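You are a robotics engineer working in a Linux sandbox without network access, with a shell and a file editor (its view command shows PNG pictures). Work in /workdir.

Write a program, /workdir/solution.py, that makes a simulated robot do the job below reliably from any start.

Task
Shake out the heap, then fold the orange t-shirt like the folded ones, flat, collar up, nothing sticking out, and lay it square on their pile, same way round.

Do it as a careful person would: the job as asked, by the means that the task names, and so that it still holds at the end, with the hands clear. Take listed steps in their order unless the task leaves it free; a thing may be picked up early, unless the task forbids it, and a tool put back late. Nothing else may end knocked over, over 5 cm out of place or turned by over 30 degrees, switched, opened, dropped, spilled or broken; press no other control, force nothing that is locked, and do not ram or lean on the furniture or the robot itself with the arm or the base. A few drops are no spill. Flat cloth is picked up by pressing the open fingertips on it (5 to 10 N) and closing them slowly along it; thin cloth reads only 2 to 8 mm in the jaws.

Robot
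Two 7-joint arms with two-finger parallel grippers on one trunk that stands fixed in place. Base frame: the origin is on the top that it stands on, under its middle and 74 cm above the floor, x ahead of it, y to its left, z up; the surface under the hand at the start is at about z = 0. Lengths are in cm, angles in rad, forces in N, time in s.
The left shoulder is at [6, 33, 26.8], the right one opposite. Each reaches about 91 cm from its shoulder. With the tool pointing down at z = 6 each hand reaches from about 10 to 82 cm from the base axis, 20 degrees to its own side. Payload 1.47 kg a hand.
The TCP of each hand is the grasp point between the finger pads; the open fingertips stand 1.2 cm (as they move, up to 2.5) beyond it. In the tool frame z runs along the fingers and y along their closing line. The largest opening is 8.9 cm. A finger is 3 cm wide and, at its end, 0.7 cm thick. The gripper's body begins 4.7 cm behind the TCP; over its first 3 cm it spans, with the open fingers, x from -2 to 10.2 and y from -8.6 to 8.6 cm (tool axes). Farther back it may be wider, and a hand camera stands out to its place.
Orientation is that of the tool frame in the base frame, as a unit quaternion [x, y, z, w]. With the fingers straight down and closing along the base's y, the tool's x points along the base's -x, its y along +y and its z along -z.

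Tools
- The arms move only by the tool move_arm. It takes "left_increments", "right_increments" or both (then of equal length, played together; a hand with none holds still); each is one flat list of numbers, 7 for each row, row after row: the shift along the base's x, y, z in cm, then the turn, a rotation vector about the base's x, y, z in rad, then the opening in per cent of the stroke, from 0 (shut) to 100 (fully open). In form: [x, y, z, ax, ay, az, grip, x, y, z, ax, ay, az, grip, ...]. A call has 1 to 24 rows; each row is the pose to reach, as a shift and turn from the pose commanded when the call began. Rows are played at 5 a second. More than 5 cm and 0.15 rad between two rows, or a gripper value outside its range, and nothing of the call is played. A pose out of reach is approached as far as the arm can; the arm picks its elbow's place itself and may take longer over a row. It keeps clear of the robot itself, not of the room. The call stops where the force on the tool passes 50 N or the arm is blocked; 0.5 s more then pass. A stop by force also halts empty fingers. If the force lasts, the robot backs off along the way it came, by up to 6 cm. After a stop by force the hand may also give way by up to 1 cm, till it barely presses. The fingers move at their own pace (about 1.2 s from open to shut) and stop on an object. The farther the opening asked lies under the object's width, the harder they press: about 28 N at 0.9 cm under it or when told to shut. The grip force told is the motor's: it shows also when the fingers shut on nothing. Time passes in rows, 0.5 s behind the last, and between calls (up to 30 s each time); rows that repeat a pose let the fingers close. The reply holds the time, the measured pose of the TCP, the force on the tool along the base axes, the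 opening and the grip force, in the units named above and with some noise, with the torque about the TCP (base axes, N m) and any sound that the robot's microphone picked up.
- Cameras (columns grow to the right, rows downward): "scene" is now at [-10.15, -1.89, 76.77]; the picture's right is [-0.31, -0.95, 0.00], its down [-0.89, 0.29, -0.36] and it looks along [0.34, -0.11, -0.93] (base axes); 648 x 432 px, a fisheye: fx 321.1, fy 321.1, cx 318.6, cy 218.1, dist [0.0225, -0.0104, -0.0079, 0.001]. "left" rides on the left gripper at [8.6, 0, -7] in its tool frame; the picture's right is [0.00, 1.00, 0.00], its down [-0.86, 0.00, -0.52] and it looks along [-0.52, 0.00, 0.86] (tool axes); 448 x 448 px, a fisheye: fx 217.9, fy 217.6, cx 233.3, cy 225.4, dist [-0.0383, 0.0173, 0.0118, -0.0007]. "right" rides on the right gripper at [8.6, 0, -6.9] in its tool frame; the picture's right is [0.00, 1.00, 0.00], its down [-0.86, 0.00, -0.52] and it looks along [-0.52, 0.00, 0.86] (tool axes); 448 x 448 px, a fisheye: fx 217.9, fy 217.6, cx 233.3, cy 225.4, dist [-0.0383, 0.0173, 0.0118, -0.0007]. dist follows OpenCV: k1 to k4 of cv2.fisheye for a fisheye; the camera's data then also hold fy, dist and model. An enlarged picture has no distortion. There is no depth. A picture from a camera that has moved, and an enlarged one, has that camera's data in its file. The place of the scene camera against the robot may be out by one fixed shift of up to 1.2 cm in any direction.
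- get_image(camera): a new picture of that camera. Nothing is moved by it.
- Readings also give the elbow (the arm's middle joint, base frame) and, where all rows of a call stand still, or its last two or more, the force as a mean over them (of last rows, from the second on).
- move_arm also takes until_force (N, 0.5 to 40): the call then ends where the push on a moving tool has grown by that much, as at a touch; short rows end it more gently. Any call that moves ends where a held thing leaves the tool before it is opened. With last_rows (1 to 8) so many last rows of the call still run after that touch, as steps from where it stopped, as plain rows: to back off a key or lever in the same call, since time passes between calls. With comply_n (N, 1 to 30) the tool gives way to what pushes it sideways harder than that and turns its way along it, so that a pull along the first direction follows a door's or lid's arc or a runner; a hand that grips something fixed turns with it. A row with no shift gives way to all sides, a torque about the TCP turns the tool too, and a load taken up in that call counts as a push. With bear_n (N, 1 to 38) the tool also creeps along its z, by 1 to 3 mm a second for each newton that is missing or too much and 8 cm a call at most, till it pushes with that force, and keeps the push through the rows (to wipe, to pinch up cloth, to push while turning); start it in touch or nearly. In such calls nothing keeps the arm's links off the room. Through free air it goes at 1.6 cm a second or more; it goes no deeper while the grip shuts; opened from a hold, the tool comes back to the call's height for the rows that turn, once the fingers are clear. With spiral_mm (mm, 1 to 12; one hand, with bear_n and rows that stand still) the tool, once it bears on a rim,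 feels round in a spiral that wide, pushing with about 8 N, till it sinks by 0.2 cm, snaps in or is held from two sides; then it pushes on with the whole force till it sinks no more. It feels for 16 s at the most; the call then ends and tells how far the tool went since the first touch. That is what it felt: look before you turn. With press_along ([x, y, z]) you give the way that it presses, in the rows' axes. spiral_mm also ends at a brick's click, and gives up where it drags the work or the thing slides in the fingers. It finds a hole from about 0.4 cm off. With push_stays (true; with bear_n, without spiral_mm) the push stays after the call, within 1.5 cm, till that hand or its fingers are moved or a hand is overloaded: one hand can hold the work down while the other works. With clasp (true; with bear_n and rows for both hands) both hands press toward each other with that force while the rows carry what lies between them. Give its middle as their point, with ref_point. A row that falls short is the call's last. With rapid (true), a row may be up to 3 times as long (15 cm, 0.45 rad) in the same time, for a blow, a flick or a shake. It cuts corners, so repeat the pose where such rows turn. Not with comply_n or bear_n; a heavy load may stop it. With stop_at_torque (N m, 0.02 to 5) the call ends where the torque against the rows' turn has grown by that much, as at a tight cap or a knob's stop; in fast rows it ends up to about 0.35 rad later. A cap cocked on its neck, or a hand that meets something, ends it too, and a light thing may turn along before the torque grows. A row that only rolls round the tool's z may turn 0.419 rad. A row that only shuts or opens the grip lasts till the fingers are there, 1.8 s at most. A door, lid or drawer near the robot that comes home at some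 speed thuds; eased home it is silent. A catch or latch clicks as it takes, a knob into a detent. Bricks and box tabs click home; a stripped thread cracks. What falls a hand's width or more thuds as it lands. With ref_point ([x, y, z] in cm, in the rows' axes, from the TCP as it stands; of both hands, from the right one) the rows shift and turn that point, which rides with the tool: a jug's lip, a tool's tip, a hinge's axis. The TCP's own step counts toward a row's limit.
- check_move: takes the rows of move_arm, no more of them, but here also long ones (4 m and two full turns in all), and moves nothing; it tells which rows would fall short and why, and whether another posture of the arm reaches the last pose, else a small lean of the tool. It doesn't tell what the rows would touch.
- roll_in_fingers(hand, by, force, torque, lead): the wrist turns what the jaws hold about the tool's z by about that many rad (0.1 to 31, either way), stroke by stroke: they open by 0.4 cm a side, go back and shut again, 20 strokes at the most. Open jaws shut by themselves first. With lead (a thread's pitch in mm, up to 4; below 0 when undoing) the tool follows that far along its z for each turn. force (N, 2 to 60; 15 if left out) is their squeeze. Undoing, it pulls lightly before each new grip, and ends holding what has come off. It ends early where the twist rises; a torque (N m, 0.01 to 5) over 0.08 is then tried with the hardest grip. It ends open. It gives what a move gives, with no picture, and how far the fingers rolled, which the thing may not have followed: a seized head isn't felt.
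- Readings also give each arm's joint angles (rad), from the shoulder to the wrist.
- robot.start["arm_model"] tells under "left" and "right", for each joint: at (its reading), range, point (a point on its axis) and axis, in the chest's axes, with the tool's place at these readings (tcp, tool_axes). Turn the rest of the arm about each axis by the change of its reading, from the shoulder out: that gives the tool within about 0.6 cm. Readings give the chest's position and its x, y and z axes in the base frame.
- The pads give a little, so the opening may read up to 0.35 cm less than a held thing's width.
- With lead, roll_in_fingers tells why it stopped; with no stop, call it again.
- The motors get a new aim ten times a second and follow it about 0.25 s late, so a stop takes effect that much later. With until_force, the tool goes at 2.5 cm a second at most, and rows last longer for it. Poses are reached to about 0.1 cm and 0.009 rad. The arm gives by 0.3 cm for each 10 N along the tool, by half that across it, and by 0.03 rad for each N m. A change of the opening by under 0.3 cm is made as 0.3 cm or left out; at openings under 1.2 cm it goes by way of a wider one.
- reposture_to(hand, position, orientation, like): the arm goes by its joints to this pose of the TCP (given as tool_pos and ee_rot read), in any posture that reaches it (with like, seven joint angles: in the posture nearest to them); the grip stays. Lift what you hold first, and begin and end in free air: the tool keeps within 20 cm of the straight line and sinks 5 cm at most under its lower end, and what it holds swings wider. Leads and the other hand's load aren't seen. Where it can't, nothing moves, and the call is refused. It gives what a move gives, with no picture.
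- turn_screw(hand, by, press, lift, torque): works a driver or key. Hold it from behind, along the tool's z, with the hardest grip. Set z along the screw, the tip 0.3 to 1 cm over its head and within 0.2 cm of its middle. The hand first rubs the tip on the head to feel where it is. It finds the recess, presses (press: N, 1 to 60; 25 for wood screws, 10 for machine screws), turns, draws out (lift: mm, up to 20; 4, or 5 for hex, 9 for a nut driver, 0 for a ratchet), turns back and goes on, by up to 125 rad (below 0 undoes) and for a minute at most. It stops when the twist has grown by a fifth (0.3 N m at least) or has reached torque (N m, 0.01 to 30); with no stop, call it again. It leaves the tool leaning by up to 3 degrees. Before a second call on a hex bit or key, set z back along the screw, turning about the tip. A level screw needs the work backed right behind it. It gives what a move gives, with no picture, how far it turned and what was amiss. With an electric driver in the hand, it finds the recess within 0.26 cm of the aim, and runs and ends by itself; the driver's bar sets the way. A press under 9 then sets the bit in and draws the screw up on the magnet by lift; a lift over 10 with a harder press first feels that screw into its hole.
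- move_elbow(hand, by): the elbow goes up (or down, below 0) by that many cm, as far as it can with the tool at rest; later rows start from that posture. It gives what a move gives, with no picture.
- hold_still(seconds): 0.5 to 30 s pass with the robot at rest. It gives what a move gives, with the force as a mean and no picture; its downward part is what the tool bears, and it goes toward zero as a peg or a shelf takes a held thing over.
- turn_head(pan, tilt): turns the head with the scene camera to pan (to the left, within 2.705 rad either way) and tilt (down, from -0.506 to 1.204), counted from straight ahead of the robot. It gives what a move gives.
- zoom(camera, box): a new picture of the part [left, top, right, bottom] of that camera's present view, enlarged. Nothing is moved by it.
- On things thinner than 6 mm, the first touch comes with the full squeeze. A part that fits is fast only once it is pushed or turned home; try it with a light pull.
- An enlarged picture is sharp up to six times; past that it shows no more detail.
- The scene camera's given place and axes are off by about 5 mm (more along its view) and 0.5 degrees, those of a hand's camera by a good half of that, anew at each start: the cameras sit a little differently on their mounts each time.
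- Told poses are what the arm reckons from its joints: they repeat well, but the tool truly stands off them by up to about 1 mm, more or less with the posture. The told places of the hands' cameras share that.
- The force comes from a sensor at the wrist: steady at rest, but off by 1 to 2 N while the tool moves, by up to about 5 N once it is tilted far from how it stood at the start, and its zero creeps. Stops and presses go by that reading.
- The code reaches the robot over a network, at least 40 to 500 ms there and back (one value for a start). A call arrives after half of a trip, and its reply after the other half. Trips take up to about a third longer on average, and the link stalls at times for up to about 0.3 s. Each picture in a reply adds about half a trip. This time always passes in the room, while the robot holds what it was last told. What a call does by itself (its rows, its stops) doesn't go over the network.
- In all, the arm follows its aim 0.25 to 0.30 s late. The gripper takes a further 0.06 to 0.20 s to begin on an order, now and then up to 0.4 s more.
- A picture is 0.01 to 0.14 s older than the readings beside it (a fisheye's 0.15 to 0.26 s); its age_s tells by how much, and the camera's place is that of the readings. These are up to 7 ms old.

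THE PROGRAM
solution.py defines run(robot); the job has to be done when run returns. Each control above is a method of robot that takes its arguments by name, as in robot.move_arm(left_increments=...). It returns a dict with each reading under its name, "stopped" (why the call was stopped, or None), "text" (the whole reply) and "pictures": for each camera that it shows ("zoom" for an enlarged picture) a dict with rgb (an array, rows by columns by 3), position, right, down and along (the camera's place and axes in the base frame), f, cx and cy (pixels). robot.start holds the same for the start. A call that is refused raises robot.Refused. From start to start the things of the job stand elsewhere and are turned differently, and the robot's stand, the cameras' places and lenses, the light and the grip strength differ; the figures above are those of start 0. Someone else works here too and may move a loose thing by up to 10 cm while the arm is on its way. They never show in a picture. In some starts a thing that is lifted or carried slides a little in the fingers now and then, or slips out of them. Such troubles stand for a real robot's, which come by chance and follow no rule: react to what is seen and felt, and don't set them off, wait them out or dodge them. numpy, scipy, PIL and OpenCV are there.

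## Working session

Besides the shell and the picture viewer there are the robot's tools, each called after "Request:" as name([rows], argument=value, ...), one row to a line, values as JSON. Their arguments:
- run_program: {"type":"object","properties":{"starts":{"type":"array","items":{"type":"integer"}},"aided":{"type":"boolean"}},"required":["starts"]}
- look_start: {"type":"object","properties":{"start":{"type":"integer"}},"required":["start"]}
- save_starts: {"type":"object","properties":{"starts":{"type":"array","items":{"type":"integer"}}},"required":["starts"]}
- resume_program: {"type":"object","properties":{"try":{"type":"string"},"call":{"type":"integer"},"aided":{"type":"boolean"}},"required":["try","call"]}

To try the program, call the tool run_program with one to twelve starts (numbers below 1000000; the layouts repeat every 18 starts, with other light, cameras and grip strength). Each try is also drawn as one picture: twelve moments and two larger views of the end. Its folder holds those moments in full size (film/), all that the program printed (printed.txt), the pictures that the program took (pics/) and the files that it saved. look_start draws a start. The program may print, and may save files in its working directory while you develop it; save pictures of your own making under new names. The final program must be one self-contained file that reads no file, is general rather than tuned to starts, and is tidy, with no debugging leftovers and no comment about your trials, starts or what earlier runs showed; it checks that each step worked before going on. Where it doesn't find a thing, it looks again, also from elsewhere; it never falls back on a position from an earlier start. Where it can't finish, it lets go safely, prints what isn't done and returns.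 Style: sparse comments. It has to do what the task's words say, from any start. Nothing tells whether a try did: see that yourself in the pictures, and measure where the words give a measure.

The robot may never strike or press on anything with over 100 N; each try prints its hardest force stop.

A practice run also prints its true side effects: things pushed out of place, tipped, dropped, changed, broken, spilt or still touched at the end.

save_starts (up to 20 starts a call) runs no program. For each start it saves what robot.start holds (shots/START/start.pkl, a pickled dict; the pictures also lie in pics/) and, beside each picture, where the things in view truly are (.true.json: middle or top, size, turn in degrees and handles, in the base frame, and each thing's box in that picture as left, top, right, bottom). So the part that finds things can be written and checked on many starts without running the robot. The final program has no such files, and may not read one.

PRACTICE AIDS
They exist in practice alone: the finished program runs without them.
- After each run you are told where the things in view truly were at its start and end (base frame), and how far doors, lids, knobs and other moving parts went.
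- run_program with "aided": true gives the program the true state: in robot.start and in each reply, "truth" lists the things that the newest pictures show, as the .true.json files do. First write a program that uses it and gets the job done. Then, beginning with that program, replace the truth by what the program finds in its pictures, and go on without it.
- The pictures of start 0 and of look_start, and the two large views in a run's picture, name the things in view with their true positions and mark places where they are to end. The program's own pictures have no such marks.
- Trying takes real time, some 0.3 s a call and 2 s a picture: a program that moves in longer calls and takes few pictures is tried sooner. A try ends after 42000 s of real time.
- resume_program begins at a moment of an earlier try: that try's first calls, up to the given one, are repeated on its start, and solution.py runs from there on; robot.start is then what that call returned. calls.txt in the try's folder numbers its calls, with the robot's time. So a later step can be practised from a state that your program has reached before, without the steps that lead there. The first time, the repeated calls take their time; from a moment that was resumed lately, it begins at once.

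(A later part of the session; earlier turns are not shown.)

View /workdir/pics/m.png

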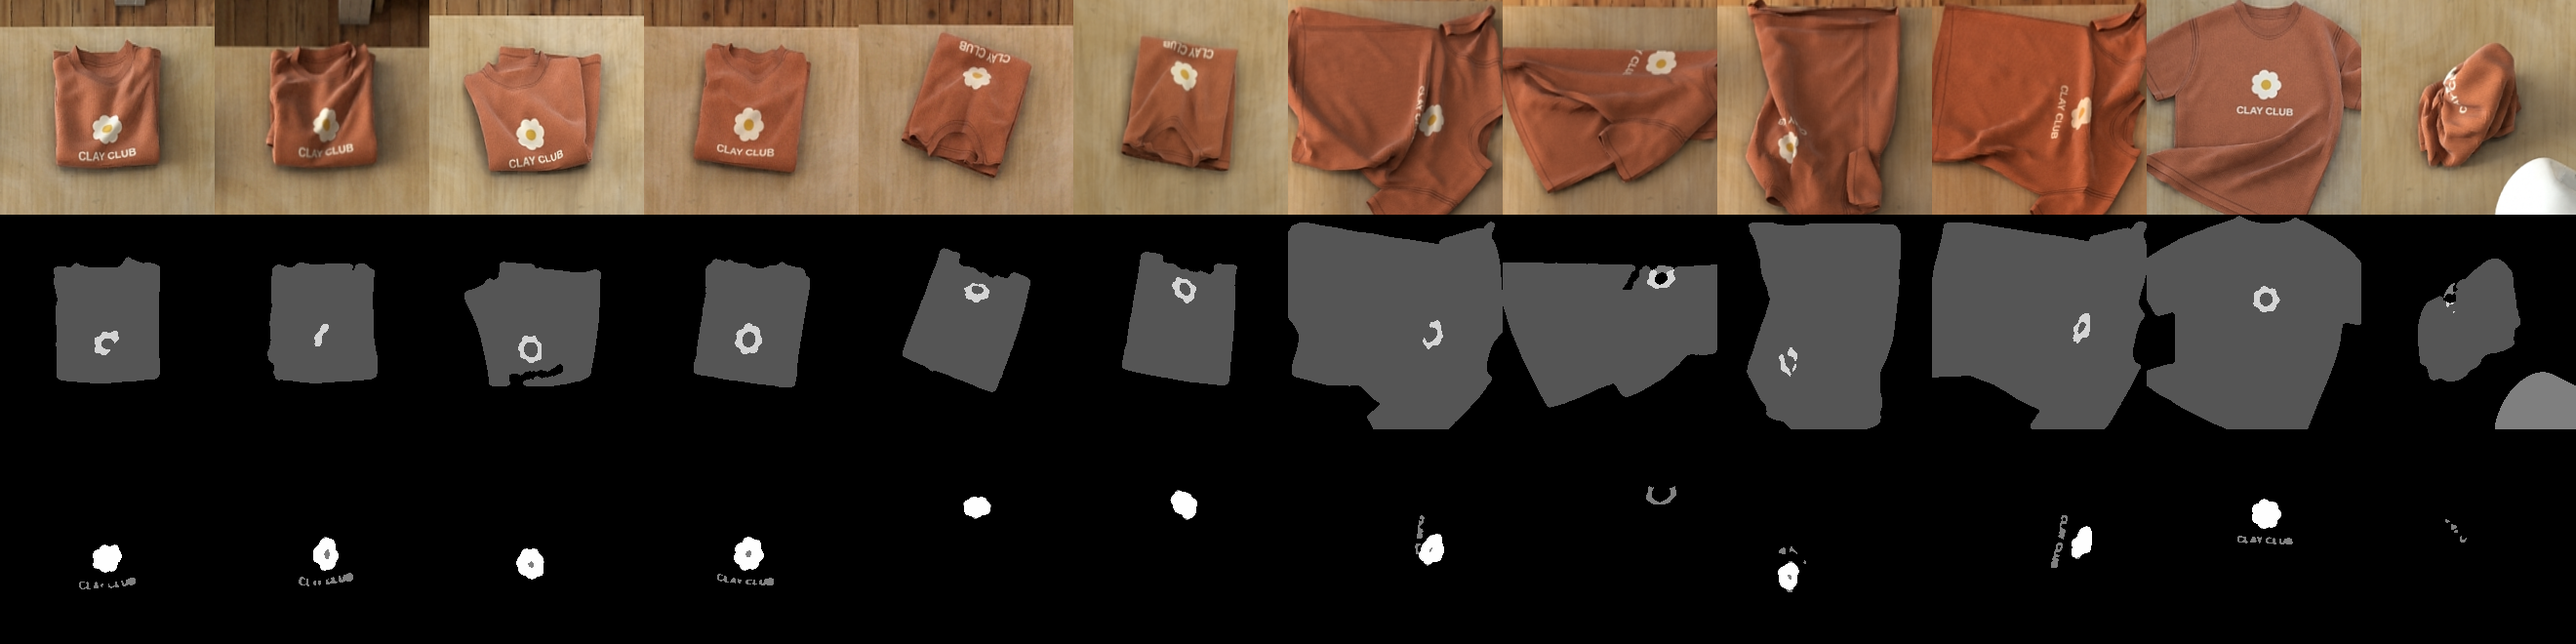

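```bash
cd /workdir; wc -l dev/*.py; cat dev/base.py
```

```text
   271 dev/base.py
   262 dev/base_old.py
    70 dev/dry.py
   190 dev/exp1.py
    37 dev/exp2.py
    54 dev/fake.py
    27 dev/fin.py
    11 dev/last.py
    77 dev/log.py
    34 dev/pinches.py
    15 dev/probe.py
    31 dev/replay.py
   109 dev/shape.py
    23 dev/sheet.py
   914 dev/solution_r11.py
    20 dev/t1.py
    23 dev/t2.py
    30 dev/t3.py
    24 dev/t4.py
    17 dev/t5.py
    13 dev/t6.py
   420 dev/work.py
   127 dev/work_old.py
  2799 total
import time
import numpy as np
import cv2
from scipy import ndimage
from scipy.spatial import cKDTree
from scipy.spatial.transform import Rotation as Rot

HANDS = ("left", "right")
SIDE = {"left": 1, "right": -1}
OTHER = {"left": "right", "right": "left"}
PI = np.pi
UP = np.array([0, 0, 1.0])
TIP = 2.5 * UP
PLUMB = np.zeros(3)
STROKE = 0.0888
PPC, X_TOP, Y_LEFT, ROWS, COLS = 5, 78.0, 74.0, 400, 750
GRID = np.stack(np.meshgrid(X_TOP - np.arange(ROWS) / PPC, Y_LEFT - np.arange(COLS) / PPC, indexing="ij"), -1)


def vec(p, z):
    return np.array([p[0], p[1], z], float)


def unit(v):
    return np.asarray(v, float) / (np.linalg.norm(v) + 1e-9)


def perp(v):
    return np.array([-v[1], v[0]])


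def angle(v):
    return np.arctan2(v[1], v[0])


def heading(a):
    return np.array([np.cos(a), np.sin(a)])


def wrap(a):
    return (a + PI) % (2 * PI) - PI


def to_px(p):
    p = np.asarray(p, float)
    return np.stack([(Y_LEFT - p[..., 1]) * PPC, (X_TOP - p[..., 0]) * PPC], -1)


def to_xy(q):
    q = np.asarray(q, float)
    return np.stack([X_TOP - q[..., 1] / PPC, Y_LEFT - q[..., 0] / PPC], -1)


def disc(cm):
    n = 2 * int(round(cm * PPC)) + 1
    return cv2.getStructuringElement(cv2.MORPH_ELLIPSE, (n, n))


def morph(mask, op, cm):
    return cv2.morphologyEx(mask.astype(np.uint8), op, disc(cm)) > 0


def project(pic, pts):
    d = np.asarray(pts, float) - np.asarray(pic["position"])
    x, y, z = d @ np.asarray(pic["right"]), d @ np.asarray(pic["down"]), d @ np.asarray(pic["along"])
    if pic.get("model") == "fisheye":
        r = np.hypot(x, y) + 1e-9
        t = np.arctan2(r, z)
        k, t2 = pic["dist"], t * t
        s = np.where(t < 1.3, t * (1 + t2 * (k[0] + t2 * (k[1] + t2 * (k[2] + t2 * k[3])))) / r, 1e3)
    else:
        s = 1 / np.maximum(z, 1e-3)
    return np.stack([pic["cx"] + pic["f"] * x * s, pic["cy"] + pic.get("fy", pic["f"]) * y * s], -1)


def top_view(pic, z):
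    uv = project(pic, np.dstack([GRID, np.full((ROWS, COLS), z)])).astype(np.float32)
    return cv2.remap(pic["rgb"], uv[..., 0], uv[..., 1], cv2.INTER_LINEAR)


def chroma(rgb, blur=0.8):
    v = np.log(cv2.GaussianBlur(rgb.astype(np.float32), (0, 0), blur) + 3)
    return v[..., 0] - v[..., 1], v[..., 1] - v[..., 2]


def wood_level(rgb, where):
    red, yellow = chroma(rgb)
    ok = where & (rgb[..., 1] > 35) & (red < 0.38) & (yellow > 0.15)
    return float(np.median(red[ok])), float(np.median(yellow[ok]))


def find_table(rgb):
    core = (GRID[..., 0] > 22) & (GRID[..., 0] < 52) & (np.abs(GRID[..., 1]) < 48)
    r0, y0 = wood_level(rgb, core)
    red, yellow = chroma(rgb, 1.2)
    wood = morph((np.abs(red - r0) < 0.085) & (np.abs(yellow - y0) < 0.11) & (rgb[..., 1] > 35), cv2.MORPH_OPEN, 0.8)
    labels, n = ndimage.label(wood)
    keep = np.flatnonzero(np.bincount(labels[core], minlength=n + 1)[1:] > 20 * PPC**2) + 1
    wood = np.isin(labels, keep)
    sides = []
    for axis, sign, span in ((0, 1, (-50, 50)), (1, 1, (25, 52)), (1, -1, (25, 52))):
        reach = np.where(wood, sign * GRID[..., axis], -1e3).max(axis)
        along = GRID[0, :, 1] if axis == 0 else GRID[:, 0, 0]
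        ok = (along > span[0]) & (along < span[1]) & (reach > 0)
        t, d = along[ok], reach[ok]
        tries = [(np.sum(np.abs(d - k * t - c) < 0.4), k, c) for k in np.linspace(-0.03, 0.03, 7) for c in (d - k * t)[::6] if c > d.max() - 14]
        _, k, c = max(tries)
        near = np.abs(d - k * t - c) < 0.5
        sides.append(np.polyfit(t[near], d[near], 1))
    x, y = GRID[..., 0], GRID[..., 1]
    inset = np.minimum.reduce([np.polyval(sides[0], y) - x, np.polyval(sides[1], x) - y, np.polyval(sides[2], x) + y])
    return inset, float(sides[0][1]), float(np.polyval(sides[1], 40)), -float(np.polyval(sides[2], 40))


def cloth_mask(rgb, table):
    r0, y0 = wood_level(rgb, table)
    red, yellow = chroma(rgb)
    seen = table & (rgb[..., 0] > 14)
    m = morph(seen & (red > r0 + 0.21), cv2.MORPH_OPEN, 0.3)
    white = seen & (red + yellow < r0 + y0 - 0.2) & (rgb[..., 1] > 70)
    m |= morph(m | white, cv2.MORPH_CLOSE, 0.5) & morph(m, cv2.MORPH_CLOSE, 4) & morph(white, cv2.MORPH_DILATE, 0.5)
    return ndimage.binary_fill_holes(m), white


def blobs(mask, least=25):
    labels, n = ndimage.label(mask)
    sizes = np.bincount(labels.ravel())[1:]
    return [labels == i + 1 for i in np.argsort(-sizes) if sizes[i] > least * PPC**2]


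def area(mask):
    return mask.sum() / PPC**2


def outline(mask):
    cs, _ = cv2.findContours(mask.astype(np.uint8), cv2.RETR_EXTERNAL, cv2.CHAIN_APPROX_NONE)
    return to_xy(max(cs, key=len)[:, 0])


def down(yaw, lean=PLUMB):
    return Rot.from_rotvec(lean) * Rot.from_rotvec([0, 0, yaw]) * Rot.from_quat([0, 1, 0, 0])


def split(rot, guess):
    """The yaw (nearest to a guess) and the lean that `down` turns into this orientation."""
    z = -rot.apply(UP)
    lean = unit(np.cross(UP, z)) * np.arccos(np.clip(z[2], -1, 1))
    y = (Rot.from_rotvec(-lean) * rot).apply([0, 1, 0])
    return guess + wrap(np.arctan2(-y[0], y[1]) - guess), lean


def touch_height(grip, lean):
    """Height of the tip point when the fingers, this far open and leaning, meet the table."""
    return 1.5 * np.sin(np.linalg.norm(lean)) - 1.3 * (grip / 100) ** 3


class Chain:
    def __init__(self, model, chest):
        self.at, self.range = np.array(model["at"]), np.array(model["range"])
        self.point, self.axis = np.array(model["point"]) + chest, np.array(model["axis"])
        self.tcp, self.axes = np.array(model["tcp"]) + chest, np.array(model["tool_axes"]).T

    def forward(self, q):
        R, t, points, axes = np.eye(3), np.zeros(3), [], []
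        for p, a, d in zip(self.point, self.axis, q - self.at):
            points.append(R @ p + t)
            axes.append(R @ a)
            Q = cv2.Rodrigues(a * d)[0]
            R, t = R @ Q, R @ (p - Q @ p) + t
        return R @ self.tcp + t, R @ self.axes, np.array(points), np.array(axes)

    def solve(self, pos, rot, q):
        """Joint angles for a pose, with the third joint kept as in q; also the error left."""
        q, goal = np.array(q, float), rot.as_matrix()
        for _ in range(40):
            p, R, points, axes = self.forward(q)
            err = np.r_[pos - p, 25 * cv2.Rodrigues(goal @ R.T)[0].ravel()]
            if np.linalg.norm(err) < 0.05:
                break
            J = np.hstack([np.cross(axes, p - points), 25 * axes]).T
            J[:, 2] = 0
            dq = J.T @ np.linalg.solve(J @ J.T + 2 * np.eye(6), err)
            q = np.clip(q + dq * min(1, 0.5 / np.abs(dq).max()), self.range[:, 0] + 0.04, self.range[:, 1] - 0.04)
        return q, np.linalg.norm(err)


class Arms:
    def __init__(self, robot):
        self.robot, self.r = robot, robot.start
        self.grip = {h: 0.0 if self.r[h + "_grasp_force"] > 5 else min(self.r[h + "_opening"] / STROKE, 100) for h in HANDS}
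        self.yaw = {h: PI * SIDE[h] for h in HANDS}
        self.chain = {h: Chain(MODEL(robot)[h], np.array(self.r["chest position"])) for h in HANDS}

    def pos(self, h):
        return self.r[h + "_tool_pos"] + self.rot(h).apply(TIP)

    def rot(self, h):
        return Rot.from_quat(self.r[h + "_ee_rot"])

    def azimuth(self, h, p):
        return angle(np.asarray(p)[:2] - self.chain[h].point[0, :2])

    def attitude(self, h):
        return split(self.rot(h), self.yaw[h])

    def yaw_for(self, h, p, closing, like=PI):
        """The wrist turn that closes along a direction, nearest to `like` within the wrist's range."""
        mid = self.azimuth(h, p) + SIDE[h] * like
        return mid + wrap(2 * (angle(closing) - PI / 2 - mid)) / 2

    def slack(self, h, p, lean):
        """How far the wrist is inside the arm's inner and outer reach."""
        axis = Rot.from_rotvec(lean).apply(UP)
        d = p + 27.2 * axis - self.chain[h].point[0]
        along = d @ axis
        reach = np.hypot(along, np.linalg.norm(d - along * axis) - 7.6)
        return min(reach - 14.5, 62.5 - reach)

    def lean_for(self, h, points, closing, like=PLUMB):
        """The least lean about the closing line with which the hand reaches all the points."""
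        axis = vec(unit(closing), 0)
        tries = [axis * (like @ axis + t) for t in sorted(np.arange(-0.6, 0.61, 0.05), key=abs)]
        return max(tries, key=lambda lean: min(0, *(self.slack(h, p, lean) for p in points)))

    def reposture(self, h, pos, yaw):
        az, tcp = self.azimuth(h, pos), pos - down(yaw).apply(TIP)
        like = self.chain[h].solve(tcp, down(yaw), [-SIDE[h] * az, 0, 0, 2, 0, 1, SIDE[h] * (yaw - az) - PI])[0]
        self.r = self.robot.reposture_to(hand=h, position=tcp.tolist(), orientation=down(yaw).as_quat().tolist(), like=like.tolist())
        self.yaw[h] = yaw

    def holds(self, h):
        return self.grip[h] == 0 and self.r[h + "_opening"] > 0.1

    def play(self, rows, **kw):
        """rows: for each hand a list of (position, yaw, grip, lean). Tells whether all of them were played."""
        n = len(next(iter(rows.values())))
        size = int(np.ceil(n / np.ceil(n / 24)))
        for i in range(0, n, size):
            part, args = {h: seq[i:i + size] for h, seq in rows.items()}, {}
            for h, seq in part.items():
                p0, r0 = np.array(self.r[h + "_tool_pos"]), self.rot(h).inv()
                poses = [(p, down(yaw, lean), g) for p, yaw, g, lean in seq]
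                args[h + "_increments"] = [round(float(v), 4) for p, r, g in poses for v in (*(p - r.apply(TIP) - p0), *(r * r0).as_rotvec(), g)]
            self.r = self.robot.move_arm(**args, **kw)
            for h, seq in part.items():
                _, self.yaw[h], self.grip[h], _ = min(seq[::-1], key=lambda row: round(np.linalg.norm(row[0] - self.pos(h)) + 10 * (down(row[1], row[3]) * self.rot(h).inv()).magnitude()))
            if self.r["stopped"] or any(np.linalg.norm((seq[-1][0] - self.pos(h))[:2 if "bear_n" in kw else 3]) > 2 for h, seq in part.items()):
                return False
        return True

    def go(self, ways, step=4.4, turn=0.13, hold=0, **kw):
        """ways: for each hand a list of (position, yaw, grip, lean); None or a missing entry keeps the value."""
        rows, cur = {h: [] for h in ways}, {}
        for h in ways:
            yaw, lean = self.attitude(h)
            cur[h] = [self.pos(h), yaw, self.grip[h], lean]
        for k in range(len(next(iter(ways.values())))):
            nxt, n = {}, 1
            for h in ways:
                nxt[h] = [c if v is None else np.asarray(v, float) for c, v in zip(cur[h], list(ways[h][k]) + [None] * 3)]
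                swing = np.hypot(nxt[h][1] - cur[h][1], np.linalg.norm(nxt[h][3] - cur[h][3])) + 0.3 * abs(nxt[h][1] - cur[h][1]) * np.linalg.norm(nxt[h][3] + cur[h][3])
                n = max(n, int(np.ceil(np.linalg.norm(nxt[h][0] - cur[h][0]) / step)), int(np.ceil(swing / turn)))
            for h in ways:
                for i in range(1, n + 1):
                    p, yaw, g, lean = (a + (b - a) * i / n for a, b in zip(cur[h], nxt[h]))
                    rows[h].append((p, float(yaw), float(g), lean))
            cur = nxt
        return self.play({h: seq + seq[-1:] * hold for h, seq in rows.items()}, **kw)

    def fast(self, ways, step=13, **kw):
        return self.go(ways, step=step, turn=0.4, rapid=True, **kw)
```

```bash
cd /workdir; cat dev/shape.py dev/log.py dev/exp2.py
```

```text
HALF = np.array([(0, 0), (18.25, 0), (18.25, 29.7), (22.1, 28.1), (28.1, 38.1), (15.5, 46.0), (6.3, 50.3), (3.5, 49.1), (0, 48.8)])
SIDE_SEAM, LENGTH, CUFF = HALF[1, 0], HALF[:, 1].max(), HALF[3:5].mean(0)


def trace(poly, step=1.0):
    """Evenly spaced points round a closed polygon."""
    poly = np.vstack([poly, poly[:1]])
    s = np.r_[0, np.cumsum(np.linalg.norm(np.diff(poly, axis=0), axis=1))]
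    return np.stack([np.interp(np.arange(0, s[-1], step), s, c) for c in poly.T], -1)


SHIRT = trace(np.vstack([HALF, HALF[-2:0:-1] * [-1, 1]]))


def sample(image, p):
    c, r = np.moveaxis(np.round(to_px(p)).astype(int), -1, 0)
    return image[np.clip(r, 0, ROWS - 1), np.clip(c, 0, COLS - 1)]


def paint(poly):
    return cv2.fillPoly(np.zeros((ROWS, COLS), np.uint8), [np.round(to_px(poly)).astype(np.int32)], 1) > 0


def centre(mask):
    return GRID[mask].mean(0)


class Frame:
    """Axes on the table: b along the direction `turn`, a across it."""

    def __init__(self, origin, turn):
        self.o, self.turn = np.asarray(origin, float), turn
        self.v = heading(turn)
        self.u = -perp(self.v)

    def at(self, a, b):
        return self.o + np.multiply.outer(a, self.u) + np.multiply.outer(b, self.v)

    def of(self, p):
        return np.stack([(p - self.o) @ self.u, (p - self.o) @ self.v], -1)

    def fit(self, model, edge, blind):
        """The frame that lays the model on the edge, and each model point's miss (0 where hidden)."""
        tree, f = cKDTree(edge), self
        for soft in np.repeat((4, 2, 1, 0.6), 8):
            p = f.at(*model.T)
            d, i = tree.query(p)
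            w = ~sample(blind, p) / (1 + (d / soft) ** 2) ** 2 + 1e-9
            cp, cq = np.average(p, 0, w), np.average(edge[i], 0, w)
            a, b = p - cp, edge[i] - cq
            t = np.arctan2(w @ (a[:, 0] * b[:, 1] - a[:, 1] * b[:, 0]), w @ (a * b).sum(1))
            f = Frame(cq + (f.o - cp) * np.cos(t) + perp(f.o - cp) * np.sin(t), f.turn + t)
        p = f.at(*model.T)
        return f, tree.query(p)[0] * ~sample(blind, p)


def daisy(mask, white):
    """Middle of the print on a piece of cloth, if it shows."""
    found = blobs(morph(ndimage.binary_fill_holes(white & morph(mask, cv2.MORPH_ERODE, 0.6)), cv2.MORPH_OPEN, 0.8), 6)
    return centre(found[0]) if found else None


class Packet(Frame):
    """A folded shirt: the origin is its middle and b runs from the collar to the fold."""

    def __init__(self, mask, toward):
        edge = trace(outline(mask), 0.3)
        turn = -np.radians(cv2.minAreaRect(to_px(edge).astype(np.float32))[2])
        o = centre(mask)
        turn += np.round(wrap(angle(toward(o)) - turn) / (PI / 2)) * PI / 2
        for _ in range(3):
            super().__init__(o, turn)
            ab, at, slope = self.of(edge), np.zeros((2, 2)), []
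            for axis in (0, 1):
                for k, sign in enumerate((-1, 1)):
                    t, d = ab[(sign * ab[:, axis] > 0) & (np.abs(ab[:, 1 - axis]) < 0.75 * np.abs(ab[:, 1 - axis]).max())].T[[1 - axis, axis]]
                    at[axis, k] = np.median(d)
                    slope.append(np.polyfit(t, d, 1)[0] * (2 * axis - 1))
            o, turn = self.at(*at.mean(1)), turn + np.median(slope)
        super().__init__(o, turn)
        self.size = at[:, 1] - at[:, 0]
        beyond = (np.abs(self.of(edge)) - self.size / 2).max(1)
        self.bulge, self.dent = beyond.max(), -np.percentile(beyond, 8)


def corners(mask, pic):
    """Convex corners of the outline as (point, outward, sharpness, length of stitched hem that ends there), and the longest hem."""
    step, k = 0.25, 16
    edge = ndimage.gaussian_filter1d(trace(outline(mask), step), 1.5, axis=0, mode="wrap")
    chord = lambda n: (edge - np.roll(edge, n, 0)) / (np.linalg.norm(edge - np.roll(edge, n, 0), axis=1, keepdims=True) + 1e-6)
    inward = (chord(4) - chord(-4))[:, ::-1] * [-0.5, 0.5]
    inward *= 1 if sample(mask, edge + inward).mean() > 0.5 else -1
    across = edge[:, None] + inward[:, None] * np.arange(0.6, 2.35, 0.1)[:, None]
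    uv = project(pic, np.dstack([across, np.full(across.shape[:2], 0.4)])).astype(np.float32)
    shade = ndimage.gaussian_filter1d(cv2.remap(np.log(pic["rgb"][..., 0].astype(np.float32) + 5), uv[..., 0], uv[..., 1], cv2.INTER_LINEAR), 2, axis=0, mode="wrap")
    line = (np.minimum(shade[:, :-8], shade[:, 8:]) - shade[:, 4:-4]).max(1)
    stitched = ndimage.median_filter(line, 15, mode="wrap") > 0.04
    first = stitched.argmin()
    labels, n = ndimage.label(np.roll(stitched, -first))
    runs = [(np.flatnonzero(labels == i + 1) + first) % len(edge) for i in range(n)]
    out = chord(k) + chord(-k)
    sharp = np.linalg.norm(out, axis=1) * ((out * inward).sum(1) < 0)
    found = []
    for i in np.flatnonzero((sharp == ndimage.maximum_filter1d(sharp, 2 * k + 1, mode="wrap")) & (sharp > min(0.65, 0.8 * sharp.max()))):
        ends = [np.linalg.norm(edge[r[0]] - edge[r[-1]]) for r in runs if np.linalg.norm(edge[r[[0, -1]]] - edge[i], axis=1).min() < 3.5]
        found.append((edge[i], unit(out[i]), sharp[i], max(ends, default=0)))
    return found, edge, stitched


import os, re, sys, pickle, json
LOG = open("log.txt", "w")


def log(*a):
    print(*a, file=LOG, flush=True)


def MODEL(robot):
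    return robot.start.get("arm_model") or ARM_MODEL


class Logged:
    def __init__(self, robot):
        self.robot, self.start, self.Refused = robot, robot.start, robot.Refused
        self.t0, self.n, self.clock, self.truth = time.time(), 0, robot.start["clock"], robot.start.get("truth")

    def __getattr__(self, name):
        def call(**kw):
            t = time.time()
            r = getattr(self.robot, name)(**kw)
            self.n += 1
            self.truth = r.get("truth", self.truth)
            extra = [l for l in r["text"].split("\n") if not re.match(r"(clock|left_|right_|chest|head pan|left joints|right joints|taken|[\d.]+ times)", l)]
            c = r.get("clock", self.clock)
            who = sys._getframe(1)
            while who.f_code.co_name in ("play", "go", "fast", "call", "<lambda>"):
                who = who.f_back
            s = f"#{self.n} {who.f_code.co_name}:{name} t={c:.1f} (+{c - self.clock:.1f}, real {time.time() - t:.0f}/{time.time() - self.t0:.0f})"
            if "left_tool_pos" in r:
                for h in HANDS:
                    s += f" | {h[0]} {np.round(r[h + '_tool_pos'], 1).tolist()} F{np.round(r[h + '_ft_force']).astype(int).tolist()} o{r[h + '_opening']} g{r[h + '_grasp_force']:.0f} j3={r[h + '_joint angles'][2]:.1f}"
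            log(s, " / ".join(extra)[:260])
            self.clock = c
            return r
        return call


def start_no():
    return int(re.search(r"start(\d+)", os.getcwd()).group(1))


ARM_MODEL = {'left': {'at': [0.67544, -0.32987, -0.27, 2.17154, -0.09041, 1.28997, -2.69933], 'range': [[-3.05433, 3.05433], [-2.02458, 2.05949], [-3.05433, 3.05433], [-0.05236, 3.15905], [-3.05433, 3.05433], [-1.65806, 3.10669], [-3.05433, 3.05433]], 'point': [[6.0, 33.0, 0.0], [6.0, 33.0, 0.0], [-1.41, 38.93, 27.72], [3.21, 37.03, 29.36], [35.15, 22.6, 27.28], [35.15, 22.6, 27.28], [42.01, 19.33, 17.58]], 'axis': [[0.0, 0.0, -1.0], [0.6252, 0.7804, 0.0], [0.2528, -0.2025, -0.9461], [0.4056, 0.91, -0.0864], [-0.8675, 0.413, 0.2772], [0.4299, 0.9029, 0.0003], [-0.0001, -0.0003, 1.0]], 'slides': [False, False, False, False, False, False, False], 'tcp': [42.01, 19.34, 2.6], 'tool_axes': [[-1.0, 0.0022, -0.0001], [0.0022, 1.0, 0.0003], [0.0001, 0.0003, -1.0]]}, 'right': {'at': [1.39173, -0.56235, -0.84544, 2.20313, -0.42185, 1.35438, -2.41623], 'range': [[-3.05433, 3.05433], [-2.02458, 2.05949], [-3.05433, 3.05433], [-0.05236, 3.15905], [-3.05433, 3.05433], [-1.65806, 3.10669], [-3.05433, 3.05433]], 'point': [[6.0, -33.0, 0.0], [6.0, -33.0, 0.0], [3.22, -48.37, 24.79], [7.61, -46.17, 26.65], [35.87, -25.34, 26.21], [35.87, -25.34, 26.21], [41.56, -20.3, 16.51]], 'axis': [[0.0, 0.0, 1.0], [-0.984, 0.1781, 0.0], [-0.095, -0.5247, 0.846], [-0.5401, 0.741, 0.399], [0.7307, 0.6481, -0.2146], [-0.6638, 0.748, -0.001], [0.0008, -0.0006, -1.0]], 'slides': [False, False, False, False, False, False, False], 'tcp': [41.57, -20.31, 1.53], 'tool_axes': [[-1.0, -0.0005, -0.0008], [-0.0005, 1.0, -0.0006], [0.0008, -0.0006, -1.0]]}}


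P = {}
COUNT = [0]


def dev_look(J, pic):
    COUNT[0] += 1
    cv2.imwrite(f"look{COUNT[0]:02d}.png", top_view(pic, 0.4)[20:400, 60:680, ::-1])
    log("look", COUNT[0], J.mask is not None and round(area(J.mask)), J.robot.truth and {k: v for k, v in J.robot.truth[0].items() if k in ("own_corners", "neck", "lies_open", "top_z")})


def dev_snap(J, hands):
    for h in hands:
        J.robot.get_image(camera=h)


def dev_zoom(J, p, z):
    u, v = project(J.scene, vec(p, z)).astype(int)
    J.robot.zoom(camera="scene", box=[max(int(u) - 90, 0), max(int(v) - 90, 0), int(u) + 90, int(v) + 90])


def dev_pairs(J, found, pairs):
    im = cv2.imread(f"look{COUNT[0]:02d}.png")
    px = lambda p: (to_px(p) - [60, 20]).astype(int)
    for p, o, sh, hm in found:
        cv2.line(im, px(p), px(p + o * 3), (255, 0, 0), 2)
        cv2.putText(im, f"{sh:.1f} {hm:.0f}", px(p + o * 4) - [15, 0], 0, 0.4, (255, 255, 255), 1)
    if pairs:
        for p, _ in max(pairs, key=lambda k: k[0])[2]:
            cv2.circle(im, px(p), 6, (0, 255, 0), 2)
    cv2.imwrite(f"look{COUNT[0]:02d}.png", im)


VARIANTS = {
    54: {}, 70: dict(tow_depth=4, over=1.5), 56: dict(depth=4, tow_lift=1.5), 57: dict(radius=19, z_end=1.2, sweep=2.5), 59: dict(half_grip=55, depth=2.2, over=3.5),
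    61: dict(first=True, toward=False, limit=5200), 63: dict(first=True, toward=True, limit=5200),
    55: {}, 58: {}, 60: {}, 64: {}, 73: {},
}


def run(robot):
    P.update(VARIANTS.get(start_no(), {}))
    log("P", P)
    J = Job(Logged(robot))
    t0 = time.time()
    try:
        J.begin()
        first = P.get("first")
        for n in range(P.get("steps", 14)):
            J.look()
            if J.mask is None or time.time() - t0 > P.get("limit", 5000):
                break
            try:
                if first:
                    J.shake_out()
                    first = False
                elif J.step():
                    break
            except Retry as e:
                log("RETRY", e)
                J.recover()
        J.overview()
        dev_zoom(J, J.pile.o, 4)
        J.over_pile(J.pile.o)
        log("end", J.robot.truth)
    except Exception:
        import traceback
        log(traceback.format_exc())
```

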